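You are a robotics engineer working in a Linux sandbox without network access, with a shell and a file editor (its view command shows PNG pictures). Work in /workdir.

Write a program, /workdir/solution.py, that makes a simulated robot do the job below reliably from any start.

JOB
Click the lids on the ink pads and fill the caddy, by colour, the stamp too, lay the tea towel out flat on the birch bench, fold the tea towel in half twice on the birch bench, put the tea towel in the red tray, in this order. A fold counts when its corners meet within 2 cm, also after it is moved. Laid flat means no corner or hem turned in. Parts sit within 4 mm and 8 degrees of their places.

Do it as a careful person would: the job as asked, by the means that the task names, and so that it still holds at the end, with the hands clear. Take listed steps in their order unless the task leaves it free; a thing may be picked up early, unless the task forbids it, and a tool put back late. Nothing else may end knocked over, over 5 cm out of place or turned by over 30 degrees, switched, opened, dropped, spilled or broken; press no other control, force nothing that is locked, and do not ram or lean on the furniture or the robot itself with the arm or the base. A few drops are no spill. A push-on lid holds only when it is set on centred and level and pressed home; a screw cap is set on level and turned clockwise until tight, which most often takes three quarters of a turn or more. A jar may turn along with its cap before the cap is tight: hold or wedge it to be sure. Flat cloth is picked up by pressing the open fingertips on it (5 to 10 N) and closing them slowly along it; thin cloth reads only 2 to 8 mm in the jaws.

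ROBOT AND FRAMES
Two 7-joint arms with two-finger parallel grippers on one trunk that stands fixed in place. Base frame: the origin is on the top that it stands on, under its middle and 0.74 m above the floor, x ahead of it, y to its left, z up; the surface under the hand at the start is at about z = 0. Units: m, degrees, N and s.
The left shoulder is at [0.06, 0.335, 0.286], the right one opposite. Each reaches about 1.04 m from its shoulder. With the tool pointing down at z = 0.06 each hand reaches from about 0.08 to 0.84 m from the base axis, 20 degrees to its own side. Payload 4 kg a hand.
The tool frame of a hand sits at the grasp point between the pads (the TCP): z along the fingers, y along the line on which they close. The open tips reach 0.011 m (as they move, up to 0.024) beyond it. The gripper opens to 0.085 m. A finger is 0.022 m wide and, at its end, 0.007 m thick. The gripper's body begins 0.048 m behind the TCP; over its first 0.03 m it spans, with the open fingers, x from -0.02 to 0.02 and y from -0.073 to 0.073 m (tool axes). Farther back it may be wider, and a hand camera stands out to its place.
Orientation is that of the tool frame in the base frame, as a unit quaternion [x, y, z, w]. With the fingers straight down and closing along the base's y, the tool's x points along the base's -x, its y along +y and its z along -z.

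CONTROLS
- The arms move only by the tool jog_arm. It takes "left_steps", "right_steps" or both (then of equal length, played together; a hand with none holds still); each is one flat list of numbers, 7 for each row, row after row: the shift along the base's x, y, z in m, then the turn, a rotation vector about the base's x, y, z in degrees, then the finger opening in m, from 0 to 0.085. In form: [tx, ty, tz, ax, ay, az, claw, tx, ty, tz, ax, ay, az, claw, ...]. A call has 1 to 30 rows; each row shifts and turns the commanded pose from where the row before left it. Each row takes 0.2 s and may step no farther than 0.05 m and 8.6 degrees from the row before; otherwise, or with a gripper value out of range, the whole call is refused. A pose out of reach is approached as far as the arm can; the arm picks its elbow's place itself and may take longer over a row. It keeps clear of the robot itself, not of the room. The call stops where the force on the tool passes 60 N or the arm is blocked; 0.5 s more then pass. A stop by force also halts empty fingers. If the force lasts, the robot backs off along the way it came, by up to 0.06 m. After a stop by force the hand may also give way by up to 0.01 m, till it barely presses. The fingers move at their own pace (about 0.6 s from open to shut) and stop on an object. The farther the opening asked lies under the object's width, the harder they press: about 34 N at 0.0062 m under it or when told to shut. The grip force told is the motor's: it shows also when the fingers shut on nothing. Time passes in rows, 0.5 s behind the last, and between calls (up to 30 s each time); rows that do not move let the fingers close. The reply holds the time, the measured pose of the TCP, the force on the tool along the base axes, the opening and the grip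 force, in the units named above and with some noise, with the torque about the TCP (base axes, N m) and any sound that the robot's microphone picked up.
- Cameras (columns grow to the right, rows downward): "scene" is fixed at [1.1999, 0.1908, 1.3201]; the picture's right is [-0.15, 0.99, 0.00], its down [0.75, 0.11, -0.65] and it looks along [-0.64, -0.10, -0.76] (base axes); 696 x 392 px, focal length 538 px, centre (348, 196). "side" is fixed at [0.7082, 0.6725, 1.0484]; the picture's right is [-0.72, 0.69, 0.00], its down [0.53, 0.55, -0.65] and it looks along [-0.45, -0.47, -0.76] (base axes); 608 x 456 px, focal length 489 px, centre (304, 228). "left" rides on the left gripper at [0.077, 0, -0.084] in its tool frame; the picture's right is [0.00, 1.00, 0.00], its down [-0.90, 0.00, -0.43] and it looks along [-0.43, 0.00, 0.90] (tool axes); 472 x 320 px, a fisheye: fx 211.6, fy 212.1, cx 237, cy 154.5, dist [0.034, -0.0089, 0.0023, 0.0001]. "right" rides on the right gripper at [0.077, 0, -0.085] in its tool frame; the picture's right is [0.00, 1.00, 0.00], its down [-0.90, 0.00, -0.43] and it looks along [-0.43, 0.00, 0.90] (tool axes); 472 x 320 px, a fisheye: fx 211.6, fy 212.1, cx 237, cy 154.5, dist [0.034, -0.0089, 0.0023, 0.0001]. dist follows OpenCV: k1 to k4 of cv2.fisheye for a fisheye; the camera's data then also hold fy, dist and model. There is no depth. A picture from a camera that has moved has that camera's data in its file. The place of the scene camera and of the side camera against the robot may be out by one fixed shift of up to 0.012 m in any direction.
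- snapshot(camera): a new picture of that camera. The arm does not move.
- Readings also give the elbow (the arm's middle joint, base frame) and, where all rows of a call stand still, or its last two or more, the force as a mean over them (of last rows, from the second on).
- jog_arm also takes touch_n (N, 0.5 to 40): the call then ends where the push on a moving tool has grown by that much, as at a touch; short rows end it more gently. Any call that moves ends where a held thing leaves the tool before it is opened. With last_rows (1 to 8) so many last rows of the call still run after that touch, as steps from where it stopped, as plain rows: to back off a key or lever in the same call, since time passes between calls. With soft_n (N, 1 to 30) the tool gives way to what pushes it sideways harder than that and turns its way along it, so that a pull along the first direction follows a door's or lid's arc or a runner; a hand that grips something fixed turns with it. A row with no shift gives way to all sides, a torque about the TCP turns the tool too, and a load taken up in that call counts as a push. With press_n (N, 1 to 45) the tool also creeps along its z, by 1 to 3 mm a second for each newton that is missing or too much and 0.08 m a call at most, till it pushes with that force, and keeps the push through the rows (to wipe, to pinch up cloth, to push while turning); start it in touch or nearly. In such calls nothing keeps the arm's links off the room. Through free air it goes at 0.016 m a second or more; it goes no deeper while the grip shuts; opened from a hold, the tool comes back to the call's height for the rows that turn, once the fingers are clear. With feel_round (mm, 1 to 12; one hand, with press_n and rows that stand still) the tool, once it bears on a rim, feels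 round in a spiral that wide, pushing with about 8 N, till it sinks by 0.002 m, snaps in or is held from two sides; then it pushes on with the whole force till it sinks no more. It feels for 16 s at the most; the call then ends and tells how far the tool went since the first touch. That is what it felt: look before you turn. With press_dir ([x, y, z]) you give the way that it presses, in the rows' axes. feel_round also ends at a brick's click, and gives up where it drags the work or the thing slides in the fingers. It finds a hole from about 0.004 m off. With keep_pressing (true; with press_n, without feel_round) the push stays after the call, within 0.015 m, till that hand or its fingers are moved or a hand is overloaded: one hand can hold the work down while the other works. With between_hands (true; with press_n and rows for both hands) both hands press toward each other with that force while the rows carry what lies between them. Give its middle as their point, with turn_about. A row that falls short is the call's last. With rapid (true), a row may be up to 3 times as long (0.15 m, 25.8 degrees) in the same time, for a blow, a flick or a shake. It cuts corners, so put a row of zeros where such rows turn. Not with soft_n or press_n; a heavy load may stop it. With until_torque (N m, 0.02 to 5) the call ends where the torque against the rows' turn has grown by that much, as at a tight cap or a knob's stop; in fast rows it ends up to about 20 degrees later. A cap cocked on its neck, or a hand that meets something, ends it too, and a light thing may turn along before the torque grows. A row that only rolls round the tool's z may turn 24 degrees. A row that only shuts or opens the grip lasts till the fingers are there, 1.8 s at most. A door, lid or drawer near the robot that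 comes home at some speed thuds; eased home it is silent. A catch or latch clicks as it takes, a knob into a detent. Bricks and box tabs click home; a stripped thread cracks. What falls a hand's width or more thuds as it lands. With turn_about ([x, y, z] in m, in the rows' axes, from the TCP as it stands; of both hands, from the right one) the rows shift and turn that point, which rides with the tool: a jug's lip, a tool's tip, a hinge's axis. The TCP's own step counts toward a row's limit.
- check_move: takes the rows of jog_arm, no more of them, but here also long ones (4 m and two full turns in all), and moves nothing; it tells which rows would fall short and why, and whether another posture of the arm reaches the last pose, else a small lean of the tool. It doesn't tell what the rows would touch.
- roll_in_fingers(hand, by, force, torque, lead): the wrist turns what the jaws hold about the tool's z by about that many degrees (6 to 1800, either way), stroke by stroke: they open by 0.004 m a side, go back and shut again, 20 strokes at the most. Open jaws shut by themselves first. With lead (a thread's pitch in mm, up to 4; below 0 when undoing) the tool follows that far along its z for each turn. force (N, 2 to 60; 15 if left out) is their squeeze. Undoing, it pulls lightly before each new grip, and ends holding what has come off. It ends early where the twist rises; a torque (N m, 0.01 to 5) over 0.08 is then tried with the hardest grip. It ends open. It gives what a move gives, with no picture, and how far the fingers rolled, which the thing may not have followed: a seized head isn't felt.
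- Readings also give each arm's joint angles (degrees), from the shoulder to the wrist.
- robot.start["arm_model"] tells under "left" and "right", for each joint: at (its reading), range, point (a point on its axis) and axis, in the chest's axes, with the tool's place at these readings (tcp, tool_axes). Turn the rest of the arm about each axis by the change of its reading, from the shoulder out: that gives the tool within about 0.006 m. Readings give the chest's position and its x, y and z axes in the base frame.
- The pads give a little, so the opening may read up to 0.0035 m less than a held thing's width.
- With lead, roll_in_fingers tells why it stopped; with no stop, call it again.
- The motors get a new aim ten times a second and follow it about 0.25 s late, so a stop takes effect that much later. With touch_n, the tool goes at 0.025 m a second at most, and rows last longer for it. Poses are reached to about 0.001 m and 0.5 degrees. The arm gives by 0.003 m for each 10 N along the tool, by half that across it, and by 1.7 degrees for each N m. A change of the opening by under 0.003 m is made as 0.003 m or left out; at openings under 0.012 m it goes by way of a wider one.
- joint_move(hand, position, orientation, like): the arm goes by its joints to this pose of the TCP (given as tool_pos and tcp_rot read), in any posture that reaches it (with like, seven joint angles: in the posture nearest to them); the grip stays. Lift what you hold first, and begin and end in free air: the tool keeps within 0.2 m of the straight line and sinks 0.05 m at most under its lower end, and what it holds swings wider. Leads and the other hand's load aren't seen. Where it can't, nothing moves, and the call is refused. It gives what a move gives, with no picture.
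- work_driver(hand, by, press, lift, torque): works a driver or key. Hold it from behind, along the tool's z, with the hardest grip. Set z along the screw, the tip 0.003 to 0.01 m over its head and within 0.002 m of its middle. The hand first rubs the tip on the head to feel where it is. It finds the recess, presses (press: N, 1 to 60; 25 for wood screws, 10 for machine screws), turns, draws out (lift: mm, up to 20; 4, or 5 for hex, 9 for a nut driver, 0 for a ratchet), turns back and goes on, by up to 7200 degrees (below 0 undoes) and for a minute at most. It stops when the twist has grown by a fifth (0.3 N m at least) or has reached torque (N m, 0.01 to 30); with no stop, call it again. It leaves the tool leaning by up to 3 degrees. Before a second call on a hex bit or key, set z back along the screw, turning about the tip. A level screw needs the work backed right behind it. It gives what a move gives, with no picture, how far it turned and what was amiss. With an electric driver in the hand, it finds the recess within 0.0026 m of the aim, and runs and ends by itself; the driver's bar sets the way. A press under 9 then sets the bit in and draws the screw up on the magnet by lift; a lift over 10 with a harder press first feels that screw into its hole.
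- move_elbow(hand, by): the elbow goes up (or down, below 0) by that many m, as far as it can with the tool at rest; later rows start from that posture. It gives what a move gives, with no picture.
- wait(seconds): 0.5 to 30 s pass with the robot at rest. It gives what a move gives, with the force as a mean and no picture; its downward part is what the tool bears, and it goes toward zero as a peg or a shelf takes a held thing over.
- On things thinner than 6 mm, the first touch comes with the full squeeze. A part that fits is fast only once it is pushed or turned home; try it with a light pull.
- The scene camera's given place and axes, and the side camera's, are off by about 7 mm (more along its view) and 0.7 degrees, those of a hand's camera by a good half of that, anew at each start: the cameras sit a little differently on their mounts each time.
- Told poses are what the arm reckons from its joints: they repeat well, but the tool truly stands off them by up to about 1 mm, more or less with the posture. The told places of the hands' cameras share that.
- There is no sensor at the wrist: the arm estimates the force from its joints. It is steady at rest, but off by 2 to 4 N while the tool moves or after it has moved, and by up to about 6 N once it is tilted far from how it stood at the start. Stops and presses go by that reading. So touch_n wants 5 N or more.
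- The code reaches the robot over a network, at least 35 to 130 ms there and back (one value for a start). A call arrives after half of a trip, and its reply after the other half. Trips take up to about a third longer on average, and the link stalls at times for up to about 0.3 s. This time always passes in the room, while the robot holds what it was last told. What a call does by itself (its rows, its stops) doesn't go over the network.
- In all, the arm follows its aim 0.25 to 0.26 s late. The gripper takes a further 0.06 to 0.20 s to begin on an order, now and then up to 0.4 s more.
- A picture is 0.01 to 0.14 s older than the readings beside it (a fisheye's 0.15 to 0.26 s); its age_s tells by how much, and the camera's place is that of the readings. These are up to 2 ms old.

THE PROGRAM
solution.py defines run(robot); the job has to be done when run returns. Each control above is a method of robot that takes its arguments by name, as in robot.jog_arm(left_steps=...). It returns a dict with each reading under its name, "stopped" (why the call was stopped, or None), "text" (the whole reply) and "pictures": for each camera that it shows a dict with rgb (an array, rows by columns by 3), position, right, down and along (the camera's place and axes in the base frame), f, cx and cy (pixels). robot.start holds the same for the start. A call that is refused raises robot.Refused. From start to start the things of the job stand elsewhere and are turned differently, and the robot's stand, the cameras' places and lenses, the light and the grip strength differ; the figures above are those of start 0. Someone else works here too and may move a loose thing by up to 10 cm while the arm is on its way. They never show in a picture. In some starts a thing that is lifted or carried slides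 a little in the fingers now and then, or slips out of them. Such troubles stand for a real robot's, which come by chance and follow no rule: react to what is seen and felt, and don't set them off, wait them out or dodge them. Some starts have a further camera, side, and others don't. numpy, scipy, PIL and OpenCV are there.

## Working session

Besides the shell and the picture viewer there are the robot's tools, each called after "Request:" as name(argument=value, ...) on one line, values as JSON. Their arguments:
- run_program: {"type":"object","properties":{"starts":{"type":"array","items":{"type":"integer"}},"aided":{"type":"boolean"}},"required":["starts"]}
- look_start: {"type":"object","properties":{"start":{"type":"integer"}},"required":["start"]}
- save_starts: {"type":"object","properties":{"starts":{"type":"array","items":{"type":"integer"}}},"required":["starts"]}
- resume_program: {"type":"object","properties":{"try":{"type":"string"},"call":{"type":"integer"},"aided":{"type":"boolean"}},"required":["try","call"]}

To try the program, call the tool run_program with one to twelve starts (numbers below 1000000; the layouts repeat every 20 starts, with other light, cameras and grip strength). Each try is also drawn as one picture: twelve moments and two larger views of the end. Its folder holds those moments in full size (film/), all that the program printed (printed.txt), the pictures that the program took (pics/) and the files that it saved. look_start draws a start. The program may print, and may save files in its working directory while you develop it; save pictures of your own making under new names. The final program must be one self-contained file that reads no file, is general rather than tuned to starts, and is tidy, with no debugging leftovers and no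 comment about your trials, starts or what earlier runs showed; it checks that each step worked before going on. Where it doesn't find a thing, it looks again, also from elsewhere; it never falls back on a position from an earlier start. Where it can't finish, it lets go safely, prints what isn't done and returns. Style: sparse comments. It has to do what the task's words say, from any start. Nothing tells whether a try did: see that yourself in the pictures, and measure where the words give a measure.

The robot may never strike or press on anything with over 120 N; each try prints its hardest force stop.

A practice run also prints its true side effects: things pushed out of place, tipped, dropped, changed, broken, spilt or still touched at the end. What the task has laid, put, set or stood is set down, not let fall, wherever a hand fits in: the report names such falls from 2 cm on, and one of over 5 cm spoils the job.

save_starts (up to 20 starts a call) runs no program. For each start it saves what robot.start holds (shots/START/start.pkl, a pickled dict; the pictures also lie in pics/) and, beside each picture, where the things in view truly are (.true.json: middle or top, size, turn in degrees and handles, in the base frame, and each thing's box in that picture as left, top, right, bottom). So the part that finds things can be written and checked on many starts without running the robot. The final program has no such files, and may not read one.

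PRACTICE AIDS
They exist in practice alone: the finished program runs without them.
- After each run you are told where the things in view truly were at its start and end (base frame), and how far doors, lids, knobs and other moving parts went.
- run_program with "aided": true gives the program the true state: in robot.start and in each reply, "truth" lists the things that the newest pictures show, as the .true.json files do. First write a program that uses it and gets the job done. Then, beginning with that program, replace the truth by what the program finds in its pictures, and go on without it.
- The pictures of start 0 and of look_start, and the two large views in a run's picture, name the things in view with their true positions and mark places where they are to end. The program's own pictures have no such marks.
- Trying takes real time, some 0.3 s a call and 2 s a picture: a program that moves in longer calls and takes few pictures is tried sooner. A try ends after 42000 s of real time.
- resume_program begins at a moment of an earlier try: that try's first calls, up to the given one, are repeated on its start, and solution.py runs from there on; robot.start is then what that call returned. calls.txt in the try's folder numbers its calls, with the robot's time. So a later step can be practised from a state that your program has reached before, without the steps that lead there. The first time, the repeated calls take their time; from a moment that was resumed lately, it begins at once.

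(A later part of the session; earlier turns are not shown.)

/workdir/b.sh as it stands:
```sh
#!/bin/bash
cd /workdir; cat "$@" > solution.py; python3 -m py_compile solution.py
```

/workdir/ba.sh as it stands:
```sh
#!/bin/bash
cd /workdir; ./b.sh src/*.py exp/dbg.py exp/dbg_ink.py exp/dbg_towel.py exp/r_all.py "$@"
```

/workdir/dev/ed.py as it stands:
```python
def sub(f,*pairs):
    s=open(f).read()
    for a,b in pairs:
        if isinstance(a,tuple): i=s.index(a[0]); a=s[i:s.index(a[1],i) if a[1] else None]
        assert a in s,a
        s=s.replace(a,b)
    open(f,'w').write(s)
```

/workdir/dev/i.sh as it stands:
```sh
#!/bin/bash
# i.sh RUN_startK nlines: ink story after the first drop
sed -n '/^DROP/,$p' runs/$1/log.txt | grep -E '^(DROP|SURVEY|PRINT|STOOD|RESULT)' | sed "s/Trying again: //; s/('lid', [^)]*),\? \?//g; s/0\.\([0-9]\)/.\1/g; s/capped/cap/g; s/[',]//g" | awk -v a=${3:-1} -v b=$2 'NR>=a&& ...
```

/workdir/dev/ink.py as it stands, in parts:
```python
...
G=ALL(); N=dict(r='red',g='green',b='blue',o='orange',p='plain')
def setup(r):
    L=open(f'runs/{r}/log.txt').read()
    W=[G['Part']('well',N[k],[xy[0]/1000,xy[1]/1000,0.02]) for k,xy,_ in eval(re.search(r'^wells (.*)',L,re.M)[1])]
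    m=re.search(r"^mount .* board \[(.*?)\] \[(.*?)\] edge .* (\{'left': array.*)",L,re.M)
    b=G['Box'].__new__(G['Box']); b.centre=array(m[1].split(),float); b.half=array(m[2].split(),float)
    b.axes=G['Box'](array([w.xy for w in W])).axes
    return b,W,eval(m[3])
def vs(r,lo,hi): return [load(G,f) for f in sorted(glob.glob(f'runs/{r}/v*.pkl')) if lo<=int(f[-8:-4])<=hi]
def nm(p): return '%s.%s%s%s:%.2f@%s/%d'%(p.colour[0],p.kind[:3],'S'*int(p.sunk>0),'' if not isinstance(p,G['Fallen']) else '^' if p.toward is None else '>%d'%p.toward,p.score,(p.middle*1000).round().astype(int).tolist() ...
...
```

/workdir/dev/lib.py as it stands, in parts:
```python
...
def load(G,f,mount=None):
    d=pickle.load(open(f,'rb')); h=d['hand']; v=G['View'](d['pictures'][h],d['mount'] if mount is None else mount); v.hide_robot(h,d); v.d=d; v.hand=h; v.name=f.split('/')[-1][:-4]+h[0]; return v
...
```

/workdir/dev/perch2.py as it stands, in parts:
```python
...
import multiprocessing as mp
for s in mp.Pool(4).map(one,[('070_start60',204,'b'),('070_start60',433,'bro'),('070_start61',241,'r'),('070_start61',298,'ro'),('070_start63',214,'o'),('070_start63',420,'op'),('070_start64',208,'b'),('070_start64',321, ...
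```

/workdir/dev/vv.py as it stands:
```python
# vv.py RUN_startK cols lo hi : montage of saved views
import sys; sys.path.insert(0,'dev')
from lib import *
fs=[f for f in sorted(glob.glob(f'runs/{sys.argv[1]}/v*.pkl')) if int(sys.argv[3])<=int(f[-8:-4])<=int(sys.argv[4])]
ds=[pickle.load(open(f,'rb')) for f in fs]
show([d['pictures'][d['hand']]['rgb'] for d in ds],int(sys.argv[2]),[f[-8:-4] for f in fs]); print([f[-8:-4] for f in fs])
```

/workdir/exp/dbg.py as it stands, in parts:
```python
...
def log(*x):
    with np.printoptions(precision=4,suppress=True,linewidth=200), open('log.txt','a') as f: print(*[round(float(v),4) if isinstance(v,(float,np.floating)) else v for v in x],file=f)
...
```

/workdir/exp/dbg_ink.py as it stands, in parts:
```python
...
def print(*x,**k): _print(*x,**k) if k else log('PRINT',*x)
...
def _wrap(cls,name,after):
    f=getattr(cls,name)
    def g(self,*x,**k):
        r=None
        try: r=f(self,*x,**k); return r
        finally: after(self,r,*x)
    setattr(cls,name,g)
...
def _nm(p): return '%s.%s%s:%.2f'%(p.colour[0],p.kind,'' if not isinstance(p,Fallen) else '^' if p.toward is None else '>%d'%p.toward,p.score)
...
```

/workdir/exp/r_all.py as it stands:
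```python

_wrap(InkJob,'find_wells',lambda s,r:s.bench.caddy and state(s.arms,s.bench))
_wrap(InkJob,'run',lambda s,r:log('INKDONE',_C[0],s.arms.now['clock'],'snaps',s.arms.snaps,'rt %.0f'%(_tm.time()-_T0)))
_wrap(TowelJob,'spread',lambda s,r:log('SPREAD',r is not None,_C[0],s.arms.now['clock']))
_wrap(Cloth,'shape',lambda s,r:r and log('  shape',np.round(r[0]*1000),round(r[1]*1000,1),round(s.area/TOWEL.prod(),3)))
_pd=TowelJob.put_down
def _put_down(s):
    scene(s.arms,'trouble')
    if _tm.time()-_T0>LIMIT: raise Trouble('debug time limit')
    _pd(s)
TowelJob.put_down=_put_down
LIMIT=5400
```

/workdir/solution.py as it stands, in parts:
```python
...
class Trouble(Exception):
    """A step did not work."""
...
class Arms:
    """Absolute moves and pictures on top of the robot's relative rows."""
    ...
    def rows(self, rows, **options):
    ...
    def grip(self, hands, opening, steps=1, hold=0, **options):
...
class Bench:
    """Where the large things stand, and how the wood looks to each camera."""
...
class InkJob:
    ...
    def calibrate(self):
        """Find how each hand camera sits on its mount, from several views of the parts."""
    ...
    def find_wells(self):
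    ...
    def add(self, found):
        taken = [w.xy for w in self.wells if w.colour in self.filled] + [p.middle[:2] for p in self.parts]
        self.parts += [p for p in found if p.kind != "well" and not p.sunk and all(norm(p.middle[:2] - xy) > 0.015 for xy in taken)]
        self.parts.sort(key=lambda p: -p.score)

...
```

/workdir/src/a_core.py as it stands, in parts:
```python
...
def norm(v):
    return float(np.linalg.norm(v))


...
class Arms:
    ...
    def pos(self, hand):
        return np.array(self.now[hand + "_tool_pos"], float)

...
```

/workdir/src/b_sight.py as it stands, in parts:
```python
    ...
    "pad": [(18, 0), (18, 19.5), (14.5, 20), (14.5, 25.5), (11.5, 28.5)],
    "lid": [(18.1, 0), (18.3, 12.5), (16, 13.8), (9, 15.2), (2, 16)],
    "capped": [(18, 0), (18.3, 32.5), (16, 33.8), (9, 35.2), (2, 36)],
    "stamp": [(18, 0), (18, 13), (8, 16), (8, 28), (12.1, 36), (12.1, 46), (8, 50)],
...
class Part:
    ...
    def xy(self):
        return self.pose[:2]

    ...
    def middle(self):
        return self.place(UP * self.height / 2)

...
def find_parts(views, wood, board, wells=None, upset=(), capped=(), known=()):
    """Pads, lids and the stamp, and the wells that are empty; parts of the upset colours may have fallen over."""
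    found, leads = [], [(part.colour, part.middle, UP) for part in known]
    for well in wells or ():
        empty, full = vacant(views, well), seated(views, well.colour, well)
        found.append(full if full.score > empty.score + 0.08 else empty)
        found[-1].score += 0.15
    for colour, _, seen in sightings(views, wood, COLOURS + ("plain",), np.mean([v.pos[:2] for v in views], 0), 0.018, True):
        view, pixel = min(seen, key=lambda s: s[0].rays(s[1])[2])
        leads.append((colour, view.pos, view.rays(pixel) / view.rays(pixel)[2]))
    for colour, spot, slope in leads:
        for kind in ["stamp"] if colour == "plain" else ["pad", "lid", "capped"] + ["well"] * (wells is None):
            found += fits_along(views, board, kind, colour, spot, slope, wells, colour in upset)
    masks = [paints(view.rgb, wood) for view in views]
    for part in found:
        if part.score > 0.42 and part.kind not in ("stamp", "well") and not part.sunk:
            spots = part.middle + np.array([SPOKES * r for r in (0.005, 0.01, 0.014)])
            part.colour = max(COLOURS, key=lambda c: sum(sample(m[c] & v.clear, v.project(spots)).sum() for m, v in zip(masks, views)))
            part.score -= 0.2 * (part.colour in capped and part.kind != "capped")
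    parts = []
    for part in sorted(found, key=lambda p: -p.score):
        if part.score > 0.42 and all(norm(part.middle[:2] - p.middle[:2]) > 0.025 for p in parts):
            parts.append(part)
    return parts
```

View /workdir/tmp/a.png

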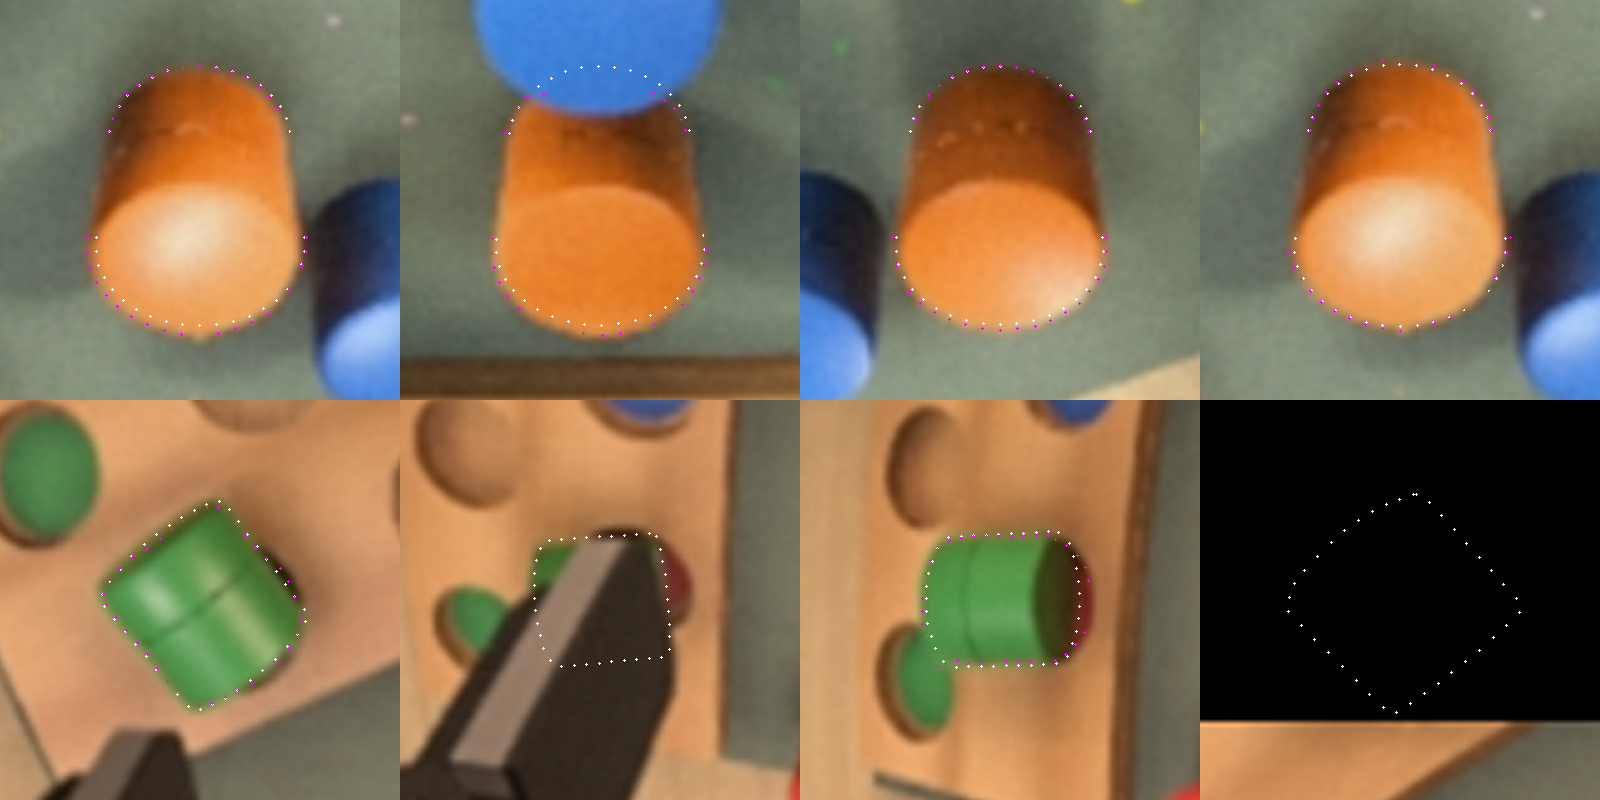

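```bash
cd /workdir && cat > tmp/t.py <<'E'
exec(open('dev/ink.py').read())
sets=[]
for d in sorted(glob.glob('runs/07[01]_*')):
    r=d[5:]; L=open(d+'/log.txt').read(); ns=sorted(int(f[-8:-4]) for f in glob.glob(d+'/v*.pkl'))
    for tag,k in ('INSPECT',3),('SURVEY',4):
      for c in [int(x) for x in re.findall('^'+tag+r' (\d+)',L,re.M)][:3]:
        V=[load(G,d+'/v%04d.pkl'%n) for n in [n for n in ns if n<=c][-k:]]
        if tag=='SURVEY' and V[-1].pos[2]<0.2: continue
        T=[t for t in V[0].d['truth'] if t['name'] in('round ink pad','ink pad lid') and t['tilt']<2]
        for t in T:
            z=t['foot_top_z'][0]; kind='capped' if 'lid' in t['name'] and z==0.026 else 'lid' if 'lid' in t['name'] and z==0.006 else None
            if kind and np.linalg.norm(np.mean([v.pos[:2] for v in V],0)-t['centre'][:2])<(0.04 if k==3 else 0.15): sets.append((tag,kind,V,t['centre']))
for tag in 'INSPECT','SURVEY':
  for kind,z0 in ('capped',20),('lid',0):
    S=[s for s in sets if s[:2]==(tag,kind)]; out=[]
    for r,h in (18.3,12.5),(18.3,13.5),(18.3,14.5),(18.3,15.3),(18,13.5),(18,14.5),(18,15.3),(18.6,13.5):
        G['SHAPES'][kind]=[(18,0),(r,z0+h),(16,z0+min(15.6,h+1)),(9,z0+max(15.2,min(15.8,h+1.5))),(2,z0+16)]; sc=[]
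        for _,_,V,c in S:
            p=G['Part'](kind,'red',[*c[:2],.006]); G['fit'](V,[p],2,(3,2)); sc.append(p.score)
        out.append((r,h,round(np.mean(sc),3).item(),round(min(sc),2)))
    print(tag,kind,len(S),out)
E
python3 tmp/t.py
```

```text
INSPECT capped 4 [(18.3, 12.5, 0.611, 0.47), (18.3, 13.5, 0.673, 0.57), (18.3, 14.5, 0.614, 0.49), (18.3, 15.3, 0.538, 0.39), (18, 13.5, 0.664, 0.5), (18, 14.5, 0.648, 0.54), (18, 15.3, 0.579, 0.45), (18.6, 13.5, 0.654, 0.54)]
INSPECT lid 9 [(18.3, 12.5, 0.596, 0.43), (18.3, 13.5, 0.627, 0.5), (18.3, 14.5, 0.589, 0.53), (18.3, 15.3, 0.518, 0.44), (18, 13.5, 0.624, 0.47), (18, 14.5, 0.622, 0.54), (18, 15.3, 0.567, 0.5), (18.6, 13.5, 0.602, 0.5)]
SURVEY capped 31 [(18.3, 12.5, 0.736, 0.54), (18.3, 13.5, 0.742, 0.55), (18.3, 14.5, 0.725, 0.47), (18.3, 15.3, 0.702, 0.44), (18, 13.5, 0.723, 0.52), (18, 14.5, 0.722, 0.55), (18, 15.3, 0.707, 0.48), (18.6, 13.5, 0.743, 0.49)]
SURVEY lid 46 [(18.3, 12.5, 0.805, 0.6), (18.3, 13.5, 0.811, 0.65), (18.3, 14.5, 0.784, 0.68), (18.3, 15.3, 0.744, 0.65), (18, 13.5, 0.789, 0.61), (18, 14.5, 0.786, 0.64), (18, 15.3, 0.76, 0.64), (18.6, 13.5, 0.81, 0.7)]
```

```bash
cd /workdir && sed -i 's/(18.3, 12.5), (16, 13.8)/(18.3, 13.6), (16, 14.5)/; s/(18.3, 32.5), (16, 33.8)/(18.3, 33.6), (16, 34.5)/' src/b_sight.py && cat > tmp/t.py <<'E'
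exec(open('dev/ink.py').read())
r='071_start66'; b,W,wood=setup(r); V=vs(r,200,208); w=wood[V[0].hand]
al=[]; f=G['fit']
def ff(views,parts,*x): 
    r=f(views,parts,*x); al.append(parts[0]); return r
G['fit']=ff
P=G['find_parts'](V,w,b,W,{'green'},{'green'}); G['fit']=f
print([nm(p) for p in P])
print([nm(p) for p in sorted(set(al),key=lambda p:-p.score) if np.linalg.norm(p.middle[:2]-[.28,-.348])<0.02][:12])
E
python3 tmp/t.py
```

```text
['o.wel:1.06@[231, -249, 20]/0', 'g.wel:0.97@[232, -381, 20]/0', 'b.wel:0.97@[286, -282, 20]/0', 'p.wel:0.94@[231, -315, 20]/0', 'r.cap:0.91@[358, -402, 24]/0', 'p.sta:0.84@[407, -325, 31]/0', 'b.cap:0.76@[420, -243, 24]/0', 'o.cap:0.74@[353, -236, 24]/0', 'r.wel:0.59@[286, -347, 20]/0']
['r.wel:0.59@[286, -347, 20]/0', 'g.cap>-173:0.57@[280, -348, 31]/75', 'g.cap>-172:0.55@[279, -348, 32]/73', 'g.cap>-170:0.51@[280, -348, 31]/71', 'g.pad>6:0.51@[276, -349, 31]/101', 'g.cap>9:0.51@[281, -347, 32]/103', 'g.cap>10:0.50@[281, -347, 31]/105', 'g.cap>-172:0.49@[280, -348, 31]/75', 'g.pad>80:0.48@[284, -346, 26]/70', 'g.cap>-174:0.47@[280, -347, 32]/72', 'g.lid>-36:0.45@[268, -350, 28]/47', 'g.cap>19:0.43@[283, -346, 33]/87']
```

```bash
cd /workdir && cat > tmp/e.py <<'E'
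import sys; sys.path.insert(0,'dev')
from ed import sub
sub('src/b_sight.py',("        found[-1].score += 0.15\n","        found[-1].score += 0.15 * (found[-1] is full or empty.score > 0.55)\n"))
E
python3 tmp/e.py; cat > exp/drop4.py <<'E'

_rng=np.random.default_rng(); _DROPPED=set(); _rows=Arms.rows; _J=[]
def _drop_rows(a,rows,**k):
    s=_J and _J[0]
    if s and s.held and 'press_n' not in k and 'touch_n' not in k and not s.upset and a.claw[s.hand]<s.held[2]:
        key=(s.held[0].kind,s.held[0].colour); h,w=s.hand,s.held[2]; r=[x.copy() for x in rows[h]]
        i=int(_rng.exponential(90 if key[0]=='lid' else 40))
        if key not in _DROPPED and i<len(r) and s.held[0].colour in s.clicked or key[0]=='lid' and key not in _DROPPED and i<len(r):
            _DROPPED.add(key); p=a.aim[h][0]+np.sum(r[:i+1],0)[:3]
            for x in r[i:]: x[6]=w+0.002
            out=_rows(a,{h:r},**k); a.grip(h,w-0.009,hold=1); log('DROP',key[0],key[1],'at',np.round(p*1000),_C[0]); return out
    return _rows(a,rows,**k)
Arms.rows=_drop_rows
_sv=InkJob.survey; _BAD=[0]
def _survey(s):
    _BAD[0]=_BAD[0]+1 if s.upset and len(_DROPPED)==_BAD[-1] else 0; _BAD.append(len(_DROPPED))
    if _BAD[0]>5: raise Trouble('too many surveys')
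    _sv(s)
InkJob.survey=_survey
_wrap(InkJob,'set_level',lambda s,r,p:log('STOOD level',_C[0],_nm(p)))
_wrap(InkJob,'try_lid',lambda s,r,p:log('STOOD try_lid',_C[0],_nm(p)))
def run(robot):
    a=Arms(robot); b=Bench(a); i=InkJob(a,b); i.calibrate(); i.find_wells(); _J.append(i)
    try: i.run(); log('RESULT ok',a.snaps)
    except Trouble as e: log('RESULT',e)
E
./ba.sh exp/drop4.py; python3 -m pyflakes solution.py 2>/dev/null | head
```

```text
(no output)
```

Request:
run_program(starts=[72,73,74,75,76,77], aided=true)

```text
start 72: the program ran to its end; ended at 976 s after 465 calls; force stops 0; side effects: none; picture: runs/072_start72/film.png
truly, at the start (base frame, m): round ink pad middle [0.352, -0.387, 0.02], turned 90.0 degrees; round ink pad middle [0.403, -0.241, 0.02], turned 96.0 degrees; round ink pad middle [0.521, -0.326, 0.02], turned -156.0 degrees; round ink pad middle [0.352, -0.243, 0.02], turned 90.0 degrees; star stamp middle [0.447, -0.333, 0.031], turned 91.0 degrees; ink pad lid middle [0.484, -0.243, 0.014], turned -90.0 degrees; ink pad lid middle [0.412, -0.417, 0.014], turned -79.0 degrees; ink pad lid middle [0.359, -0.328, 0.014], turned -46.0 degrees; ink pad lid middle [0.48, -0.4, 0.014], turned 13.0 degrees; tea towel middle [0.301, 0.02, 0.022], its own corners [[0.414, 0.067, 0.001], [0.311, 0.024, 0.001], [0.245, 0.073, 0.001], [0.33, -0.067, 0.001]], 21% lying open; birch bench top [0.165, 0.03, 0.0], turned 90.0 degrees; towel tray top [0.4, 0.393, 0.004], turned 93.0 degrees; ink board middle [0.36, -0.315, 0.003], turned 90.0 degrees; red tray middle [0.4, 0.393, 0.018], turned 93.0 degrees; ink caddy middle [0.258, -0.315, 0.013], turned 90.0 degrees
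truly, at the end (base frame, m): round ink pad middle [0.286, -0.348, 0.026], turned 100.0 degrees; round ink pad middle [0.286, -0.282, 0.026], turned 106.0 degrees; round ink pad middle [0.232, -0.381, 0.026], turned 105.0 degrees; round ink pad middle [0.231, -0.249, 0.026], turned 121.0 degrees; star stamp middle [0.231, -0.316, 0.037], turned 90.0 degrees; ink pad lid middle [0.286, -0.348, 0.04], turned -83.0 degrees; ink pad lid middle [0.286, -0.282, 0.04], turned -9.0 degrees; ink pad lid middle [0.232, -0.381, 0.04], turned 164.0 degrees; ink pad lid middle [0.231, -0.249, 0.04], turned 52.0 degrees; tea towel middle [0.301, 0.02, 0.022], its own corners [[0.414, 0.067, 0.001], [0.311, 0.024, 0.001], [0.245, 0.073, 0.001], [0.33, -0.067, 0.001]], 21% lying open; birch bench top [0.165, 0.03, 0.0], turned 90.0 degrees; towel tray top [0.4, 0.393, 0.004], turned 93.0 degrees; ink board middle [0.36, -0.315, 0.003], turned 90.0 degrees; red tray middle [0.4, 0.393, 0.018], turned 93.0 degrees; ink caddy middle [0.258, -0.315, 0.013], turned 90.0 degrees; yellow t-shirt middle [0.209, -0.57, 0.032], its own corners (two of the hem, then the upper outer ends) [[0.205, -0.491, 0.001], [0.213, -0.563, 0.001], [0.111, -0.619, 0.001], [0.286, -0.515, 0.001]], the middle of its top edge [0.187, -0.654, 0.005], 20% lying open

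start 73: the program ran to its end; ended at 525 s after 317 calls; force stops 0; side effects: none; picture: runs/072_start73/film.png
truly, at the start (base frame, m): round ink pad middle [0.352, -0.387, 0.02], turned 90.0 degrees; round ink pad middle [0.428, -0.198, 0.019], turned 81.0 degrees; round ink pad middle [0.484, -0.315, 0.02], turned 90.0 degrees; round ink pad middle [0.363, -0.241, 0.02], turned -8.0 degrees; star stamp middle [0.423, -0.302, 0.031], turned 20.0 degrees; ink pad lid middle [0.529, -0.241, 0.013], turned 167.0 degrees; ink pad lid middle [0.418, -0.387, 0.014], turned -90.0 degrees; ink pad lid middle [0.352, -0.315, 0.014], turned -90.0 degrees; ink pad lid middle [0.535, -0.378, 0.012], turned -13.0 degrees; tea towel middle [0.334, 0.049, 0.021], its own corners [[0.457, 0.114, 0.001], [0.36, 0.046, 0.001], [0.216, 0.114, 0.002], [0.254, 0.074, 0.031]], 18% lying open; birch bench top [0.165, 0.03, 0.0], turned 90.0 degrees; towel tray top [0.382, 0.357, 0.004], turned 96.0 degrees; red tray middle [0.382, 0.357, 0.018], turned 96.0 degrees; ink board middle [0.36, -0.315, 0.003], turned 90.0 degrees; ink caddy middle [0.258, -0.315, 0.013], turned 90.0 degrees
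truly, at the end (base frame, m): round ink pad middle [0.286, -0.347, 0.026], turned 101.0 degrees; round ink pad middle [0.286, -0.281, 0.026], turned 46.0 degrees; round ink pad middle [0.232, -0.38, 0.026], turned 89.0 degrees; round ink pad middle [0.232, -0.248, 0.026], turned -6.0 degrees; star stamp middle [0.232, -0.315, 0.037], turned 123.0 degrees; ink pad lid middle [0.286, -0.347, 0.04], turned 148.0 degrees; ink pad lid middle [0.286, -0.281, 0.04], turned 170.0 degrees; ink pad lid middle [0.232, -0.38, 0.04], turned -102.0 degrees; ink pad lid middle [0.232, -0.248, 0.04], turned -24.0 degrees; tea towel middle [0.334, 0.049, 0.021], its own corners [[0.457, 0.114, 0.001], [0.36, 0.046, 0.001], [0.216, 0.114, 0.002], [0.254, 0.074, 0.031]], 18% lying open; birch bench top [0.165, 0.03, 0.0], turned 90.0 degrees; towel tray top [0.382, 0.357, 0.004], turned 96.0 degrees; ink board middle [0.36, -0.315, 0.003], turned 90.0 degrees; yellow t-shirt middle [0.209, -0.57, 0.032], its own corners (two of the hem, then the upper outer ends) [[0.205, -0.491, 0.001], [0.213, -0.563, 0.001], [0.111, -0.619, 0.001], [0.286, -0.515, 0.001]], the middle of its top edge [0.187, -0.654, 0.005], 20% lying open; red tray middle [0.382, 0.357, 0.018], turned 96.0 degrees; ink caddy middle [0.258, -0.314, 0.013], turned 90.0 degrees

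start 74: the program ran to its end; ended at 636 s after 356 calls; force stops 0; side effects: none; picture: runs/072_start74/film.png
truly, at the start (base frame, m): round ink pad middle [0.352, -0.387, 0.02], turned 90.0 degrees; round ink pad middle [0.418, -0.243, 0.02], turned 90.0 degrees; round ink pad middle [0.484, -0.315, 0.02], turned 90.0 degrees; round ink pad middle [0.352, -0.243, 0.02], turned 90.0 degrees; star stamp middle [0.418, -0.315, 0.031], turned 90.0 degrees; ink pad lid middle [0.484, -0.243, 0.014], turned -90.0 degrees; ink pad lid middle [0.406, -0.414, 0.014], turned 178.0 degrees; ink pad lid middle [0.352, -0.315, 0.014], turned -90.0 degrees; ink pad lid middle [0.5, -0.411, 0.014], turned 91.0 degrees; tea towel middle [0.343, 0.018, 0.02], its own corners [[0.46, 0.051, 0.001], [0.362, 0.044, 0.001], [0.266, 0.07, 0.001], [0.379, -0.059, 0.001]], 19% lying open; birch bench top [0.165, 0.03, 0.0], turned 90.0 degrees; towel tray top [0.328, 0.369, 0.004], turned 76.0 degrees; red tray middle [0.328, 0.369, 0.018], turned 76.0 degrees; ink board middle [0.36, -0.315, 0.003], turned 90.0 degrees; ink caddy middle [0.258, -0.315, 0.013], turned 90.0 degrees
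truly, at the end (base frame, m): round ink pad middle [0.286, -0.349, 0.026], turned 100.0 degrees; round ink pad middle [0.289, -0.282, 0.026], turned 110.0 degrees; round ink pad middle [0.23, -0.379, 0.026], turned -40.0 degrees; round ink pad middle [0.235, -0.248, 0.026], turned 88.0 degrees; star stamp middle [0.233, -0.313, 0.037], turned 88.0 degrees; ink pad lid middle [0.286, -0.349, 0.04], turned -83.0 degrees; ink pad lid middle [0.289, -0.282, 0.04], turned -161.0 degrees; ink pad lid middle [0.23, -0.379, 0.04], turned 129.0 degrees; ink pad lid middle [0.235, -0.248, 0.04], turned 101.0 degrees; tea towel middle [0.343, 0.018, 0.02], its own corners [[0.46, 0.051, 0.001], [0.362, 0.044, 0.001], [0.266, 0.07, 0.001], [0.379, -0.059, 0.001]], 19% lying open; birch bench top [0.165, 0.03, 0.0], turned 90.0 degrees; towel tray top [0.328, 0.369, 0.004], turned 76.0 degrees; ink board middle [0.36, -0.315, 0.003], turned 90.0 degrees; red tray middle [0.328, 0.369, 0.018], turned 76.0 degrees; ink caddy middle [0.26, -0.314, 0.013], turned 88.0 degrees; yellow t-shirt middle [0.209, -0.57, 0.032], its own corners (two of the hem, then the upper outer ends) [[0.205, -0.491, 0.001], [0.213, -0.563, 0.001], [0.111, -0.619, 0.001], [0.286, -0.515, 0.001]], the middle of its top edge [0.187, -0.654, 0.005], 20% lying open

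start 75: the program ran to its end; ended at 557 s after 336 calls; force stops 0; side effects: none; picture: runs/072_start75/film.png
truly, at the start (base frame, m): round ink pad middle [0.353, -0.373, 0.02], turned 64.0 degrees; round ink pad middle [0.418, -0.243, 0.02], turned 90.0 degrees; round ink pad middle [0.495, -0.302, 0.02], turned -62.0 degrees; round ink pad middle [0.352, -0.213, 0.02], turned 147.0 degrees; star stamp middle [0.418, -0.315, 0.031], turned 90.0 degrees; ink pad lid middle [0.484, -0.243, 0.014], turned -90.0 degrees; ink pad lid middle [0.418, -0.387, 0.014], turned -90.0 degrees; ink pad lid middle [0.352, -0.315, 0.014], turned -90.0 degrees; ink pad lid middle [0.484, -0.387, 0.014], turned -90.0 degrees; tea towel middle [0.309, 0.11, 0.02], its own corners [[0.449, 0.163, 0.001], [0.331, 0.117, 0.001], [0.223, 0.192, 0.001], [0.212, 0.045, 0.016]], 18% lying open; birch bench top [0.165, 0.03, 0.0], turned 90.0 degrees; towel tray top [0.351, 0.345, 0.004], turned 118.0 degrees; red tray middle [0.351, 0.345, 0.018], turned 118.0 degrees; ink board middle [0.36, -0.315, 0.003], turned 90.0 degrees; ink caddy middle [0.258, -0.315, 0.013], turned 90.0 degrees
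truly, at the end (base frame, m): round ink pad middle [0.286, -0.349, 0.026], turned -173.0 degrees; round ink pad middle [0.286, -0.283, 0.026], turned 101.0 degrees; round ink pad middle [0.231, -0.381, 0.026], turned -73.0 degrees; round ink pad middle [0.23, -0.25, 0.026], turned -152.0 degrees; star stamp middle [0.232, -0.316, 0.037], turned 90.0 degrees; ink pad lid middle [0.287, -0.349, 0.04], turned 44.0 degrees; ink pad lid middle [0.286, -0.283, 0.04], turned -78.0 degrees; ink pad lid middle [0.231, -0.381, 0.04], turned -81.0 degrees; ink pad lid middle [0.23, -0.25, 0.04], turned -90.0 degrees; tea towel middle [0.309, 0.11, 0.02], its own corners [[0.449, 0.163, 0.001], [0.331, 0.117, 0.001], [0.223, 0.192, 0.001], [0.212, 0.045, 0.016]], 18% lying open; birch bench top [0.165, 0.03, 0.0], turned 90.0 degrees; towel tray top [0.351, 0.345, 0.004], turned 118.0 degrees; ink board middle [0.36, -0.315, 0.003], turned 90.0 degrees; ink caddy middle [0.258, -0.315, 0.013], turned 90.0 degrees; red tray middle [0.351, 0.345, 0.018], turned 118.0 degrees; yellow t-shirt middle [0.209, -0.57, 0.032], its own corners (two of the hem, then the upper outer ends) [[0.205, -0.491, 0.001], [0.213, -0.563, 0.001], [0.111, -0.619, 0.001], [0.286, -0.515, 0.001]], the middle of its top edge [0.187, -0.654, 0.005], 20% lying open

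start 76: the program ran to its end; ended at 951 s after 410 calls; force stops 0; side effects: none; picture: runs/072_start76/film.png
truly, at the start (base frame, m): round ink pad middle [0.352, -0.387, 0.02], turned 90.0 degrees; round ink pad middle [0.418, -0.243, 0.02], turned 90.0 degrees; round ink pad middle [0.484, -0.315, 0.02], turned 90.0 degrees; round ink pad middle [0.352, -0.243, 0.02], turned 90.0 degrees; star stamp middle [0.418, -0.315, 0.031], turned 90.0 degrees; ink pad lid middle [0.484, -0.243, 0.014], turned -90.0 degrees; ink pad lid middle [0.443, -0.397, 0.014], turned 179.0 degrees; ink pad lid middle [0.352, -0.315, 0.014], turned -90.0 degrees; ink pad lid middle [0.53, -0.415, 0.012], turned -56.0 degrees; tea towel middle [0.27, 0.081, 0.019], its own corners [[0.368, 0.147, 0.001], [0.29, 0.077, 0.001], [0.165, 0.142, 0.001], [0.289, -0.014, 0.001]], 21% lying open; birch bench top [0.165, 0.03, 0.0], turned 90.0 degrees; towel tray top [0.361, 0.333, 0.004], turned 96.0 degrees; red tray middle [0.361, 0.333, 0.018], turned 96.0 degrees; ink board middle [0.36, -0.315, 0.003], turned 90.0 degrees; ink caddy middle [0.258, -0.315, 0.013], turned 90.0 degrees
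truly, at the end (base frame, m): round ink pad middle [0.285, -0.347, 0.026], turned 120.0 degrees; round ink pad middle [0.285, -0.281, 0.026], turned 101.0 degrees; round ink pad middle [0.231, -0.381, 0.026], turned 90.0 degrees; round ink pad middle [0.368, -0.229, 0.02], turned 31.0 degrees; star stamp middle [0.232, -0.315, 0.037], turned 91.0 degrees; ink pad lid middle [0.285, -0.347, 0.04], turned -80.0 degrees; ink pad lid middle [0.285, -0.281, 0.04], turned -169.0 degrees; ink pad lid middle [0.231, -0.381, 0.04], turned -30.0 degrees; ink pad lid middle [0.344, -0.278, 0.014], turned 174.0 degrees; tea towel middle [0.27, 0.081, 0.019], its own corners [[0.368, 0.147, 0.001], [0.29, 0.077, 0.001], [0.165, 0.142, 0.001], [0.289, -0.014, 0.001]], 21% lying open; birch bench top [0.165, 0.03, 0.0], turned 90.0 degrees; towel tray top [0.361, 0.333, 0.004], turned 96.0 degrees; ink caddy middle [0.258, -0.315, 0.013], turned 90.0 degrees; ink board middle [0.36, -0.315, 0.003], turned 90.0 degrees; yellow t-shirt middle [0.209, -0.57, 0.032], its own corners (two of the hem, then the upper outer ends) [[0.205, -0.491, 0.001], [0.213, -0.563, 0.001], [0.111, -0.619, 0.001], [0.286, -0.515, 0.001]], the middle of its top edge [0.187, -0.654, 0.005], 20% lying open; red tray middle [0.361, 0.333, 0.018], turned 96.0 degrees

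start 77: the program ran to its end; ended at 623 s after 387 calls; force stops 0; side effects: none; picture: runs/072_start77/film.png
truly, at the start (base frame, m): round ink pad middle [0.352, -0.387, 0.02], turned 90.0 degrees; round ink pad middle [0.418, -0.243, 0.02], turned 90.0 degrees; round ink pad middle [0.485, -0.33, 0.02], turned 135.0 degrees; round ink pad middle [0.348, -0.225, 0.02], turned -107.0 degrees; star stamp middle [0.417, -0.337, 0.031], turned 180.0 degrees; ink pad lid middle [0.484, -0.243, 0.014], turned -90.0 degrees; ink pad lid middle [0.418, -0.387, 0.014], turned -90.0 degrees; ink pad lid middle [0.352, -0.315, 0.014], turned -90.0 degrees; ink pad lid middle [0.484, -0.387, 0.014], turned -90.0 degrees; tea towel middle [0.333, 0.098, 0.02], its own corners [[0.428, 0.18, 0.001], [0.347, 0.114, 0.001], [0.226, 0.146, 0.001], [0.36, 0.025, 0.001]], 21% lying open; birch bench top [0.165, 0.03, 0.0], turned 90.0 degrees; towel tray top [0.353, 0.325, 0.004], turned 81.0 degrees; red tray middle [0.353, 0.325, 0.018], turned 81.0 degrees; ink board middle [0.36, -0.315, 0.003], turned 90.0 degrees; ink caddy middle [0.258, -0.315, 0.013], turned 90.0 degrees
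truly, at the end (base frame, m): round ink pad middle [0.286, -0.349, 0.026], turned 109.0 degrees; round ink pad middle [0.286, -0.281, 0.026], turned 79.0 degrees; round ink pad middle [0.232, -0.381, 0.034], turned -133.0 degrees; round ink pad middle [0.231, -0.249, 0.026], turned -108.0 degrees; star stamp middle [0.32, -0.397, 0.028], turned -60.0 degrees; ink pad lid middle [0.286, -0.349, 0.04], turned -72.0 degrees; ink pad lid middle [0.286, -0.281, 0.04], turned -71.0 degrees; ink pad lid middle [0.232, -0.381, 0.02], turned 122.0 degrees; ink pad lid middle [0.231, -0.249, 0.04], turned -67.0 degrees; tea towel middle [0.333, 0.098, 0.02], its own corners [[0.428, 0.18, 0.001], [0.347, 0.114, 0.001], [0.226, 0.146, 0.001], [0.36, 0.025, 0.001]], 21% lying open; birch bench top [0.165, 0.03, 0.0], turned 90.0 degrees; towel tray top [0.353, 0.325, 0.004], turned 81.0 degrees; red tray middle [0.353, 0.325, 0.018], turned 81.0 degrees; yellow t-shirt middle [0.209, -0.57, 0.032], its own corners (two of the hem, then the upper outer ends) [[0.205, -0.491, 0.001], [0.213, -0.563, 0.001], [0.111, -0.619, 0.001], [0.286, -0.515, 0.001]], the middle of its top edge [0.187, -0.654, 0.005], 20% lying open; ink board middle [0.36, -0.315, 0.003], turned 90.0 degrees
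```

```bash
cd /workdir; for k in 72 76 77; do echo == $k; dev/i.sh 072_start$k 40; done; for k in 73 74 75; do grep -E '^(DROP|RESULT)' runs/072_start$k/log.txt; done
```

```text
== 72
DROP lid red at [ 387. -407.   88.] 149
PRINT the red lid slipped out of the fingers.
SURVEY 172 309.4 p.stamp:.86 b.cap:.72 r.pad:.71 r.lid:.70 o.cap:.68 g.cap:.62  
SURVEY 196 351.0 r.cap:.84 p.stamp:.80 b.cap:.72 o.cap:.70 g.cap:.63  
DROP cap orange at [ 334. -257.  128.] 204
PRINT the orange cap slipped out of the fingers.
SURVEY 264 557.6 r.cap:.84 p.stamp:.84 b.cap:.81 g.cap:.60 o.cap>0:.57  [(pad [.275 -.28 .036] 112) ]
STOOD 276 o.cap>0:.50
SURVEY 292 626.7 r.cap:.85 p.stamp:.82 b.cap:.78 o.cap>90:.75 g.cap:.72  [(pad [.483 -.396 .024] 90) ]
SURVEY 359 748.3 o.cap>89:.68 bgrp [(pad [.481 -.396 .024] 90) ]
STOOD 362 o.cap>89:.54
PRINT the orange cap is not where it was.
SURVEY 378 791.5 o.cap>90:.74 bgrp [(pad [.481 -.396 .024] 90) ]
STOOD 381 o.cap>90:.51
PRINT the orange cap is not where it was.
SURVEY 405 861.6 o.cap>90:.70 bgrp [(pad [.481 -.396 .024] 90) ]
STOOD 426 o.cap>90:.43
SURVEY 443 935.8 o.cap:.75 bgrp 
SURVEY 465 975.8  rpgbo 
RESULT ok 4
== 76
DROP lid orange at [ 391. -256.   89.] 103
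PRINT the orange lid slipped out of the fingers.
SURVEY 127 263.0 b.lid:.85 r.lid:.85 r.pad:.84 p.stamp:.82 g.lid:.74 b.pad:.73 g.pad:.65 o.pad:.60 o.lid^:.57  []
STOOD level 140 g.lid:.79
SURVEY 162 366.9 g.lid:.87 r.lid:.87 r.pad:.86 b.lid:.86 p.stamp:.81 b.pad:.78 g.pad:.72 o.lid^:.65 o.pad:.64  []
STOOD level 175 r.pad:.89
SURVEY 198 466.0 r.pad:.91 b.lid:.89 r.lid:.86 g.lid:.84 p.stamp:.83 b.pad:.82 o.lid^:.66 g.pad:.62 o.pad:.60  []
STOOD level 211 g.lid:.72
SURVEY 234 57.2 g.lid:.87 b.lid:.87 r.pad:.85 r.lid:.80 p.stamp:.80 b.pad:.77 o.lid^:.68 g.pad:.65 o.pad:.63  []
STOOD level 247 o.pad:.74
SURVEY 284 709.8 r.lid:.90 b.lid:.83 r.pad:.82 p.stamp:.80 b.pad:.76 o.lid^:.72 o.pad:.68 g.pad:.54 g.lid:.54  []
SURVEY 356 854.0 r.cap:.85 p.stamp:.83 o.lid^:.72 b.cap:.71 g.cap:.71 o.pad:.65  []
RESULT too many surveys
== 77
DROP lid red at [ 485. -243.   60.] 88
PRINT the red lid slipped out of the fingers.
SURVEY 111 18.4 b.pad:.88 b.lid:.87 r.pad:.86 o.cap:.83 r.lid:.82 p.stamp:.81 g.cap:.71  
SURVEY 149 242.6 b.cap:.90 p.stamp:.88 r.cap:.85 o.cap:.77 g.cap:.74  
DROP cap green at [ 286. -412.  119.] 157
PRINT the green cap slipped out of the fingers.
SURVEY 174 286.5 r.cap:.85 o.cap:.78 p.stamp:.76 b.cap:.70 g.cap:.47  [(pad [.342 -.47 .022] 180) ]
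DROP stamp plain at [ 287. -347.  123.] 183
PRINT the plain stamp slipped out of the fingers.
SURVEY 209 346.2 r.cap:.90 b.cap:.82 o.cap:.81 g.cap:.52  [(pad [.342 -.47 .022] 180) (amp [.32 -.397 .028] 125) ]
SURVEY 287 459.7  rgbo [(pad [.232 -.381 .034] 180) (amp [.32 -.397 .028] 125) ]
SURVEY 314 512.1  rgbo [(pad [.232 -.381 .034] 180) (amp [.32 -.397 .028] 125) ]
SURVEY 339 549.8  rgbo [(pad [.232 -.381 .034] 180) (amp [.32 -.397 .028] 125) ]
SURVEY 363 586.7  rgbo [(pad [.232 -.381 .034] 180) (amp [.32 -.397 .028] 125) ]
SURVEY 387 622.7  rgbo [(pad [.232 -.381 .034] 180) (amp [.32 -.397 .028] 125) ]
RESULT too many surveys
RESULT ok 4
DROP lid orange at [ 352. -243.   62.] 54
DROP lid red at [ 485. -244.   88.] 116
DROP capped green at [ 495. -319.  128.] 240
DROP capped red at [ 289. -350.   62.] 310
RESULT ok 4
DROP lid blue at [ 418. -243.   63.] 109
DROP capped red at [ 330. -365.  101.] 263
RESULT ok 5
```

```bash
cd /workdir && grep INSPECT runs/072_start77/log.txt | cut -c1-150 | sed -n 3,8p; dev/i.sh 072_start75 12; python3 dev/vv.py 072_start77 4 186 202
```

```text
INSPECT 174 g.capped^:0.60 ['g.capped:0.47'] [('pad', 180), ('lid', 180)]
DROP lid blue at [ 418. -243.   63.] 109
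PRINT the blue lid slipped out of the fingers.
SURVEY 126 202.8 r.pad:.85 r.lid:.82 p.stamp:.79 o.cap:.79 g.cap:.58 b.cap:.53  
STOOD try_lid 153 b.cap:.47
SURVEY 161 262.3 r.cap:.81 b.lid:.78 b.pad:.76 p.stamp:.74 o.cap:.73 g.cap:.58  
STOOD level 172 g.cap:.61
SURVEY 180 291.2 p.stamp:.81 b.pad:.81 o.cap:.81 b.lid:.79 r.cap:.76 g.cap:.62  
SURVEY 203 324.8 p.stamp:.79 o.cap:.74 r.cap:.73 b.cap:.71 g.cap:.68  
DROP cap red at [ 330. -365.  101.] 263
PRINT the red cap slipped out of the fingers.
SURVEY 279 447.6 r.cap>0:.70 pobg [(pad [.339 -.366 .024] 90) ]
STOOD 299 r.cap>0:.48
['0187', '0189', '0191', '0193', '0195', '0197', '0199', '0201']
```

View /workdir/tmp/a.png

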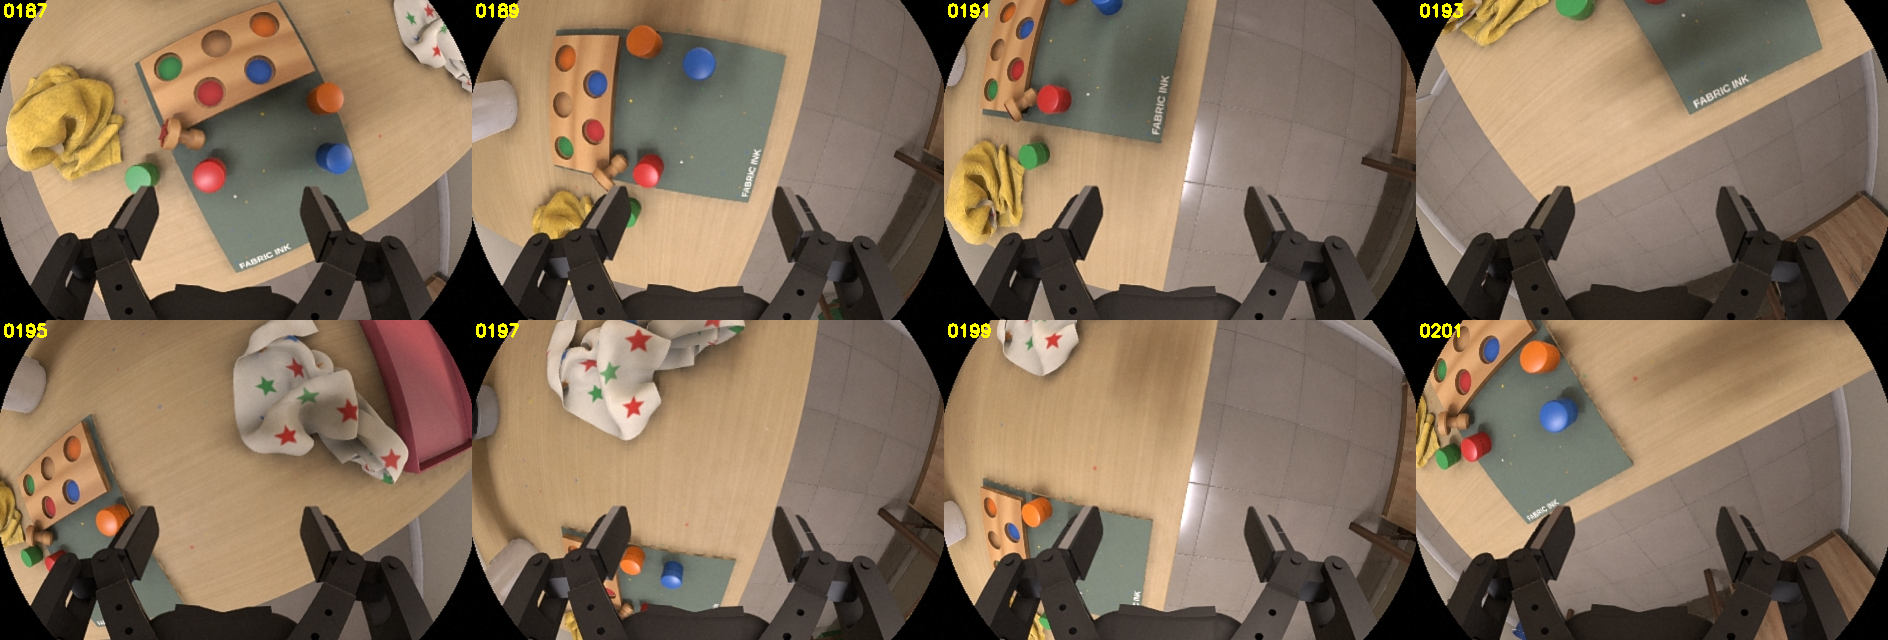

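```bash
cd /workdir && grep -n 'heard' runs/072_start75/log.txt | cut -c1-120; cat > tmp/t.py <<'E'
exec(open('dev/ink.py').read())
def comb(V,w,b,W,c):
    ctr=np.mean([x.xy for x in W],0); P=[G['Plan'](v,ctr,0.15,0.025) for v in V]
    t=np.sum([G['paints'](p.rgb,w)[c]&p.clear for p in P],0)>=np.maximum(np.sum([p.clear for p in P],0),1)
    K=[G['Part']('lid',c,[*xy,0]) for xy in P[0].xy[::7,::7][t[::7,::7]]]
    return len(K),G['find_parts'](V,w,b,W,{c},{c},K)
def one(a):
    r,c,col=a; b,W,wood=setup(r); V=[v for v in vs(r,c,c+40) if v.pos[2]>0.25][:4]; w=wood[V[0].hand]; t0=time.time()
    n,P=comb(V,w,b,W,col)
    T={(t['name'][-3:],tuple(np.round(np.array(t['centre'])*1000).astype(int).tolist()),t['tilt']) for t in V[0].d['truth'] if t['name'] in('round ink pad','star stamp') and t['centre'][0]<0.335}
    return '%s %d n=%d %.0fs %s\n     T %s'%(r,c,n,time.time()-t0,[nm(p) for p in P if p.kind!='well' and p.middle[0]<0.335],T)
import multiprocessing as mp
for s in mp.Pool(4).map(one,[('072_start77',184,'plain'),('072_start77',287,'plain'),('072_start77',314,'plain'),('070_start63',420,'plain'),('070_start65',524,'plain'),('072_start72',205,'orange'),('072_start77',158,'plain')]): print(s.replace("'",'').replace(',',''))
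E
OMP_NUM_THREADS=1 python3 tmp/t.py; python3 dev/vv.py 072_start77 3 168 174
```

```text
16:   !! 82 133.4 jog_arm ['heard: snap']
23:   !! 95 152.3 jog_arm ['heard: snap']
41:   !! 139 231.0 jog_arm ['heard: snap']
56:   !! 192 312.4 jog_arm ['heard: snap']
84:   !! 284 462.7 jog_arm ['heard: pop']
86:   !! 290 473.3 jog_arm ['heard: snap']
072_start77 184 n=89 116s [p.sta>48:0.51@[320 -397 22]/100 p.sta>-98:0.43@[304 -242 16]/100]
     T {(amp (320 -397 28) 125)}
072_start77 287 n=55 65s [b.capS:0.98@[285 -281 30]/0 r.capS:0.87@[286 -349 30]/0 o.capS:0.85@[231 -248 30]/0 g.capS:0.83@[232 -381 30]/0 p.sta>48:0.53@[320 -397 22]/100]
     T {(pad (286 -281 26) 0) (amp (320 -397 28) 125) (pad (232 -381 34) 180) (pad (286 -349 26) 0) (pad (231 -249 26) 0)}
072_start77 314 n=62 82s [o.capS:1.00@[232 -248 30]/0 g.capS:0.98@[233 -381 30]/0 b.capS:0.89@[285 -281 30]/0 r.capS:0.81@[287 -348 30]/0 p.sta>49:0.60@[321 -397 27]/125]
     T {(pad (286 -281 26) 0) (amp (320 -397 28) 125) (pad (232 -381 34) 180) (pad (286 -349 26) 0) (pad (231 -249 26) 0)}
070_start63 420 n=46 59s [g.capS:0.98@[232 -379 30]/0 r.capS:0.96@[285 -347 30]/0 b.capS:0.87@[284 -280 30]/0]
     T {(pad (286 -348 26) 0) (pad (261 -245 34) 0) (pad (232 -381 26) 0) (pad (286 -282 26) 0) (amp (215 -316 31) 86)}
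070_start65 524 n=40 54s [o.capS:0.99@[229 -248 30]/0 g.capS:0.97@[231 -381 30]/0 b.capS:0.93@[283 -282 30]/0 r.cap:0.52@[263 -331 36]/8]
     T {(pad (266 -331 34) 0) (pad (230 -381 26) 0) (pad (285 -282 26) 0) (amp (127 -312 16) 100) (pad (230 -248 26) 0)}
072_start72 205 n=10 51s [o.cap>0:0.57@[277 -280 34]/113]
     T {(pad (275 -280 36) 112)}
072_start77 158 n=73 57s []
     T set()
['0169', '0171', '0174']
```

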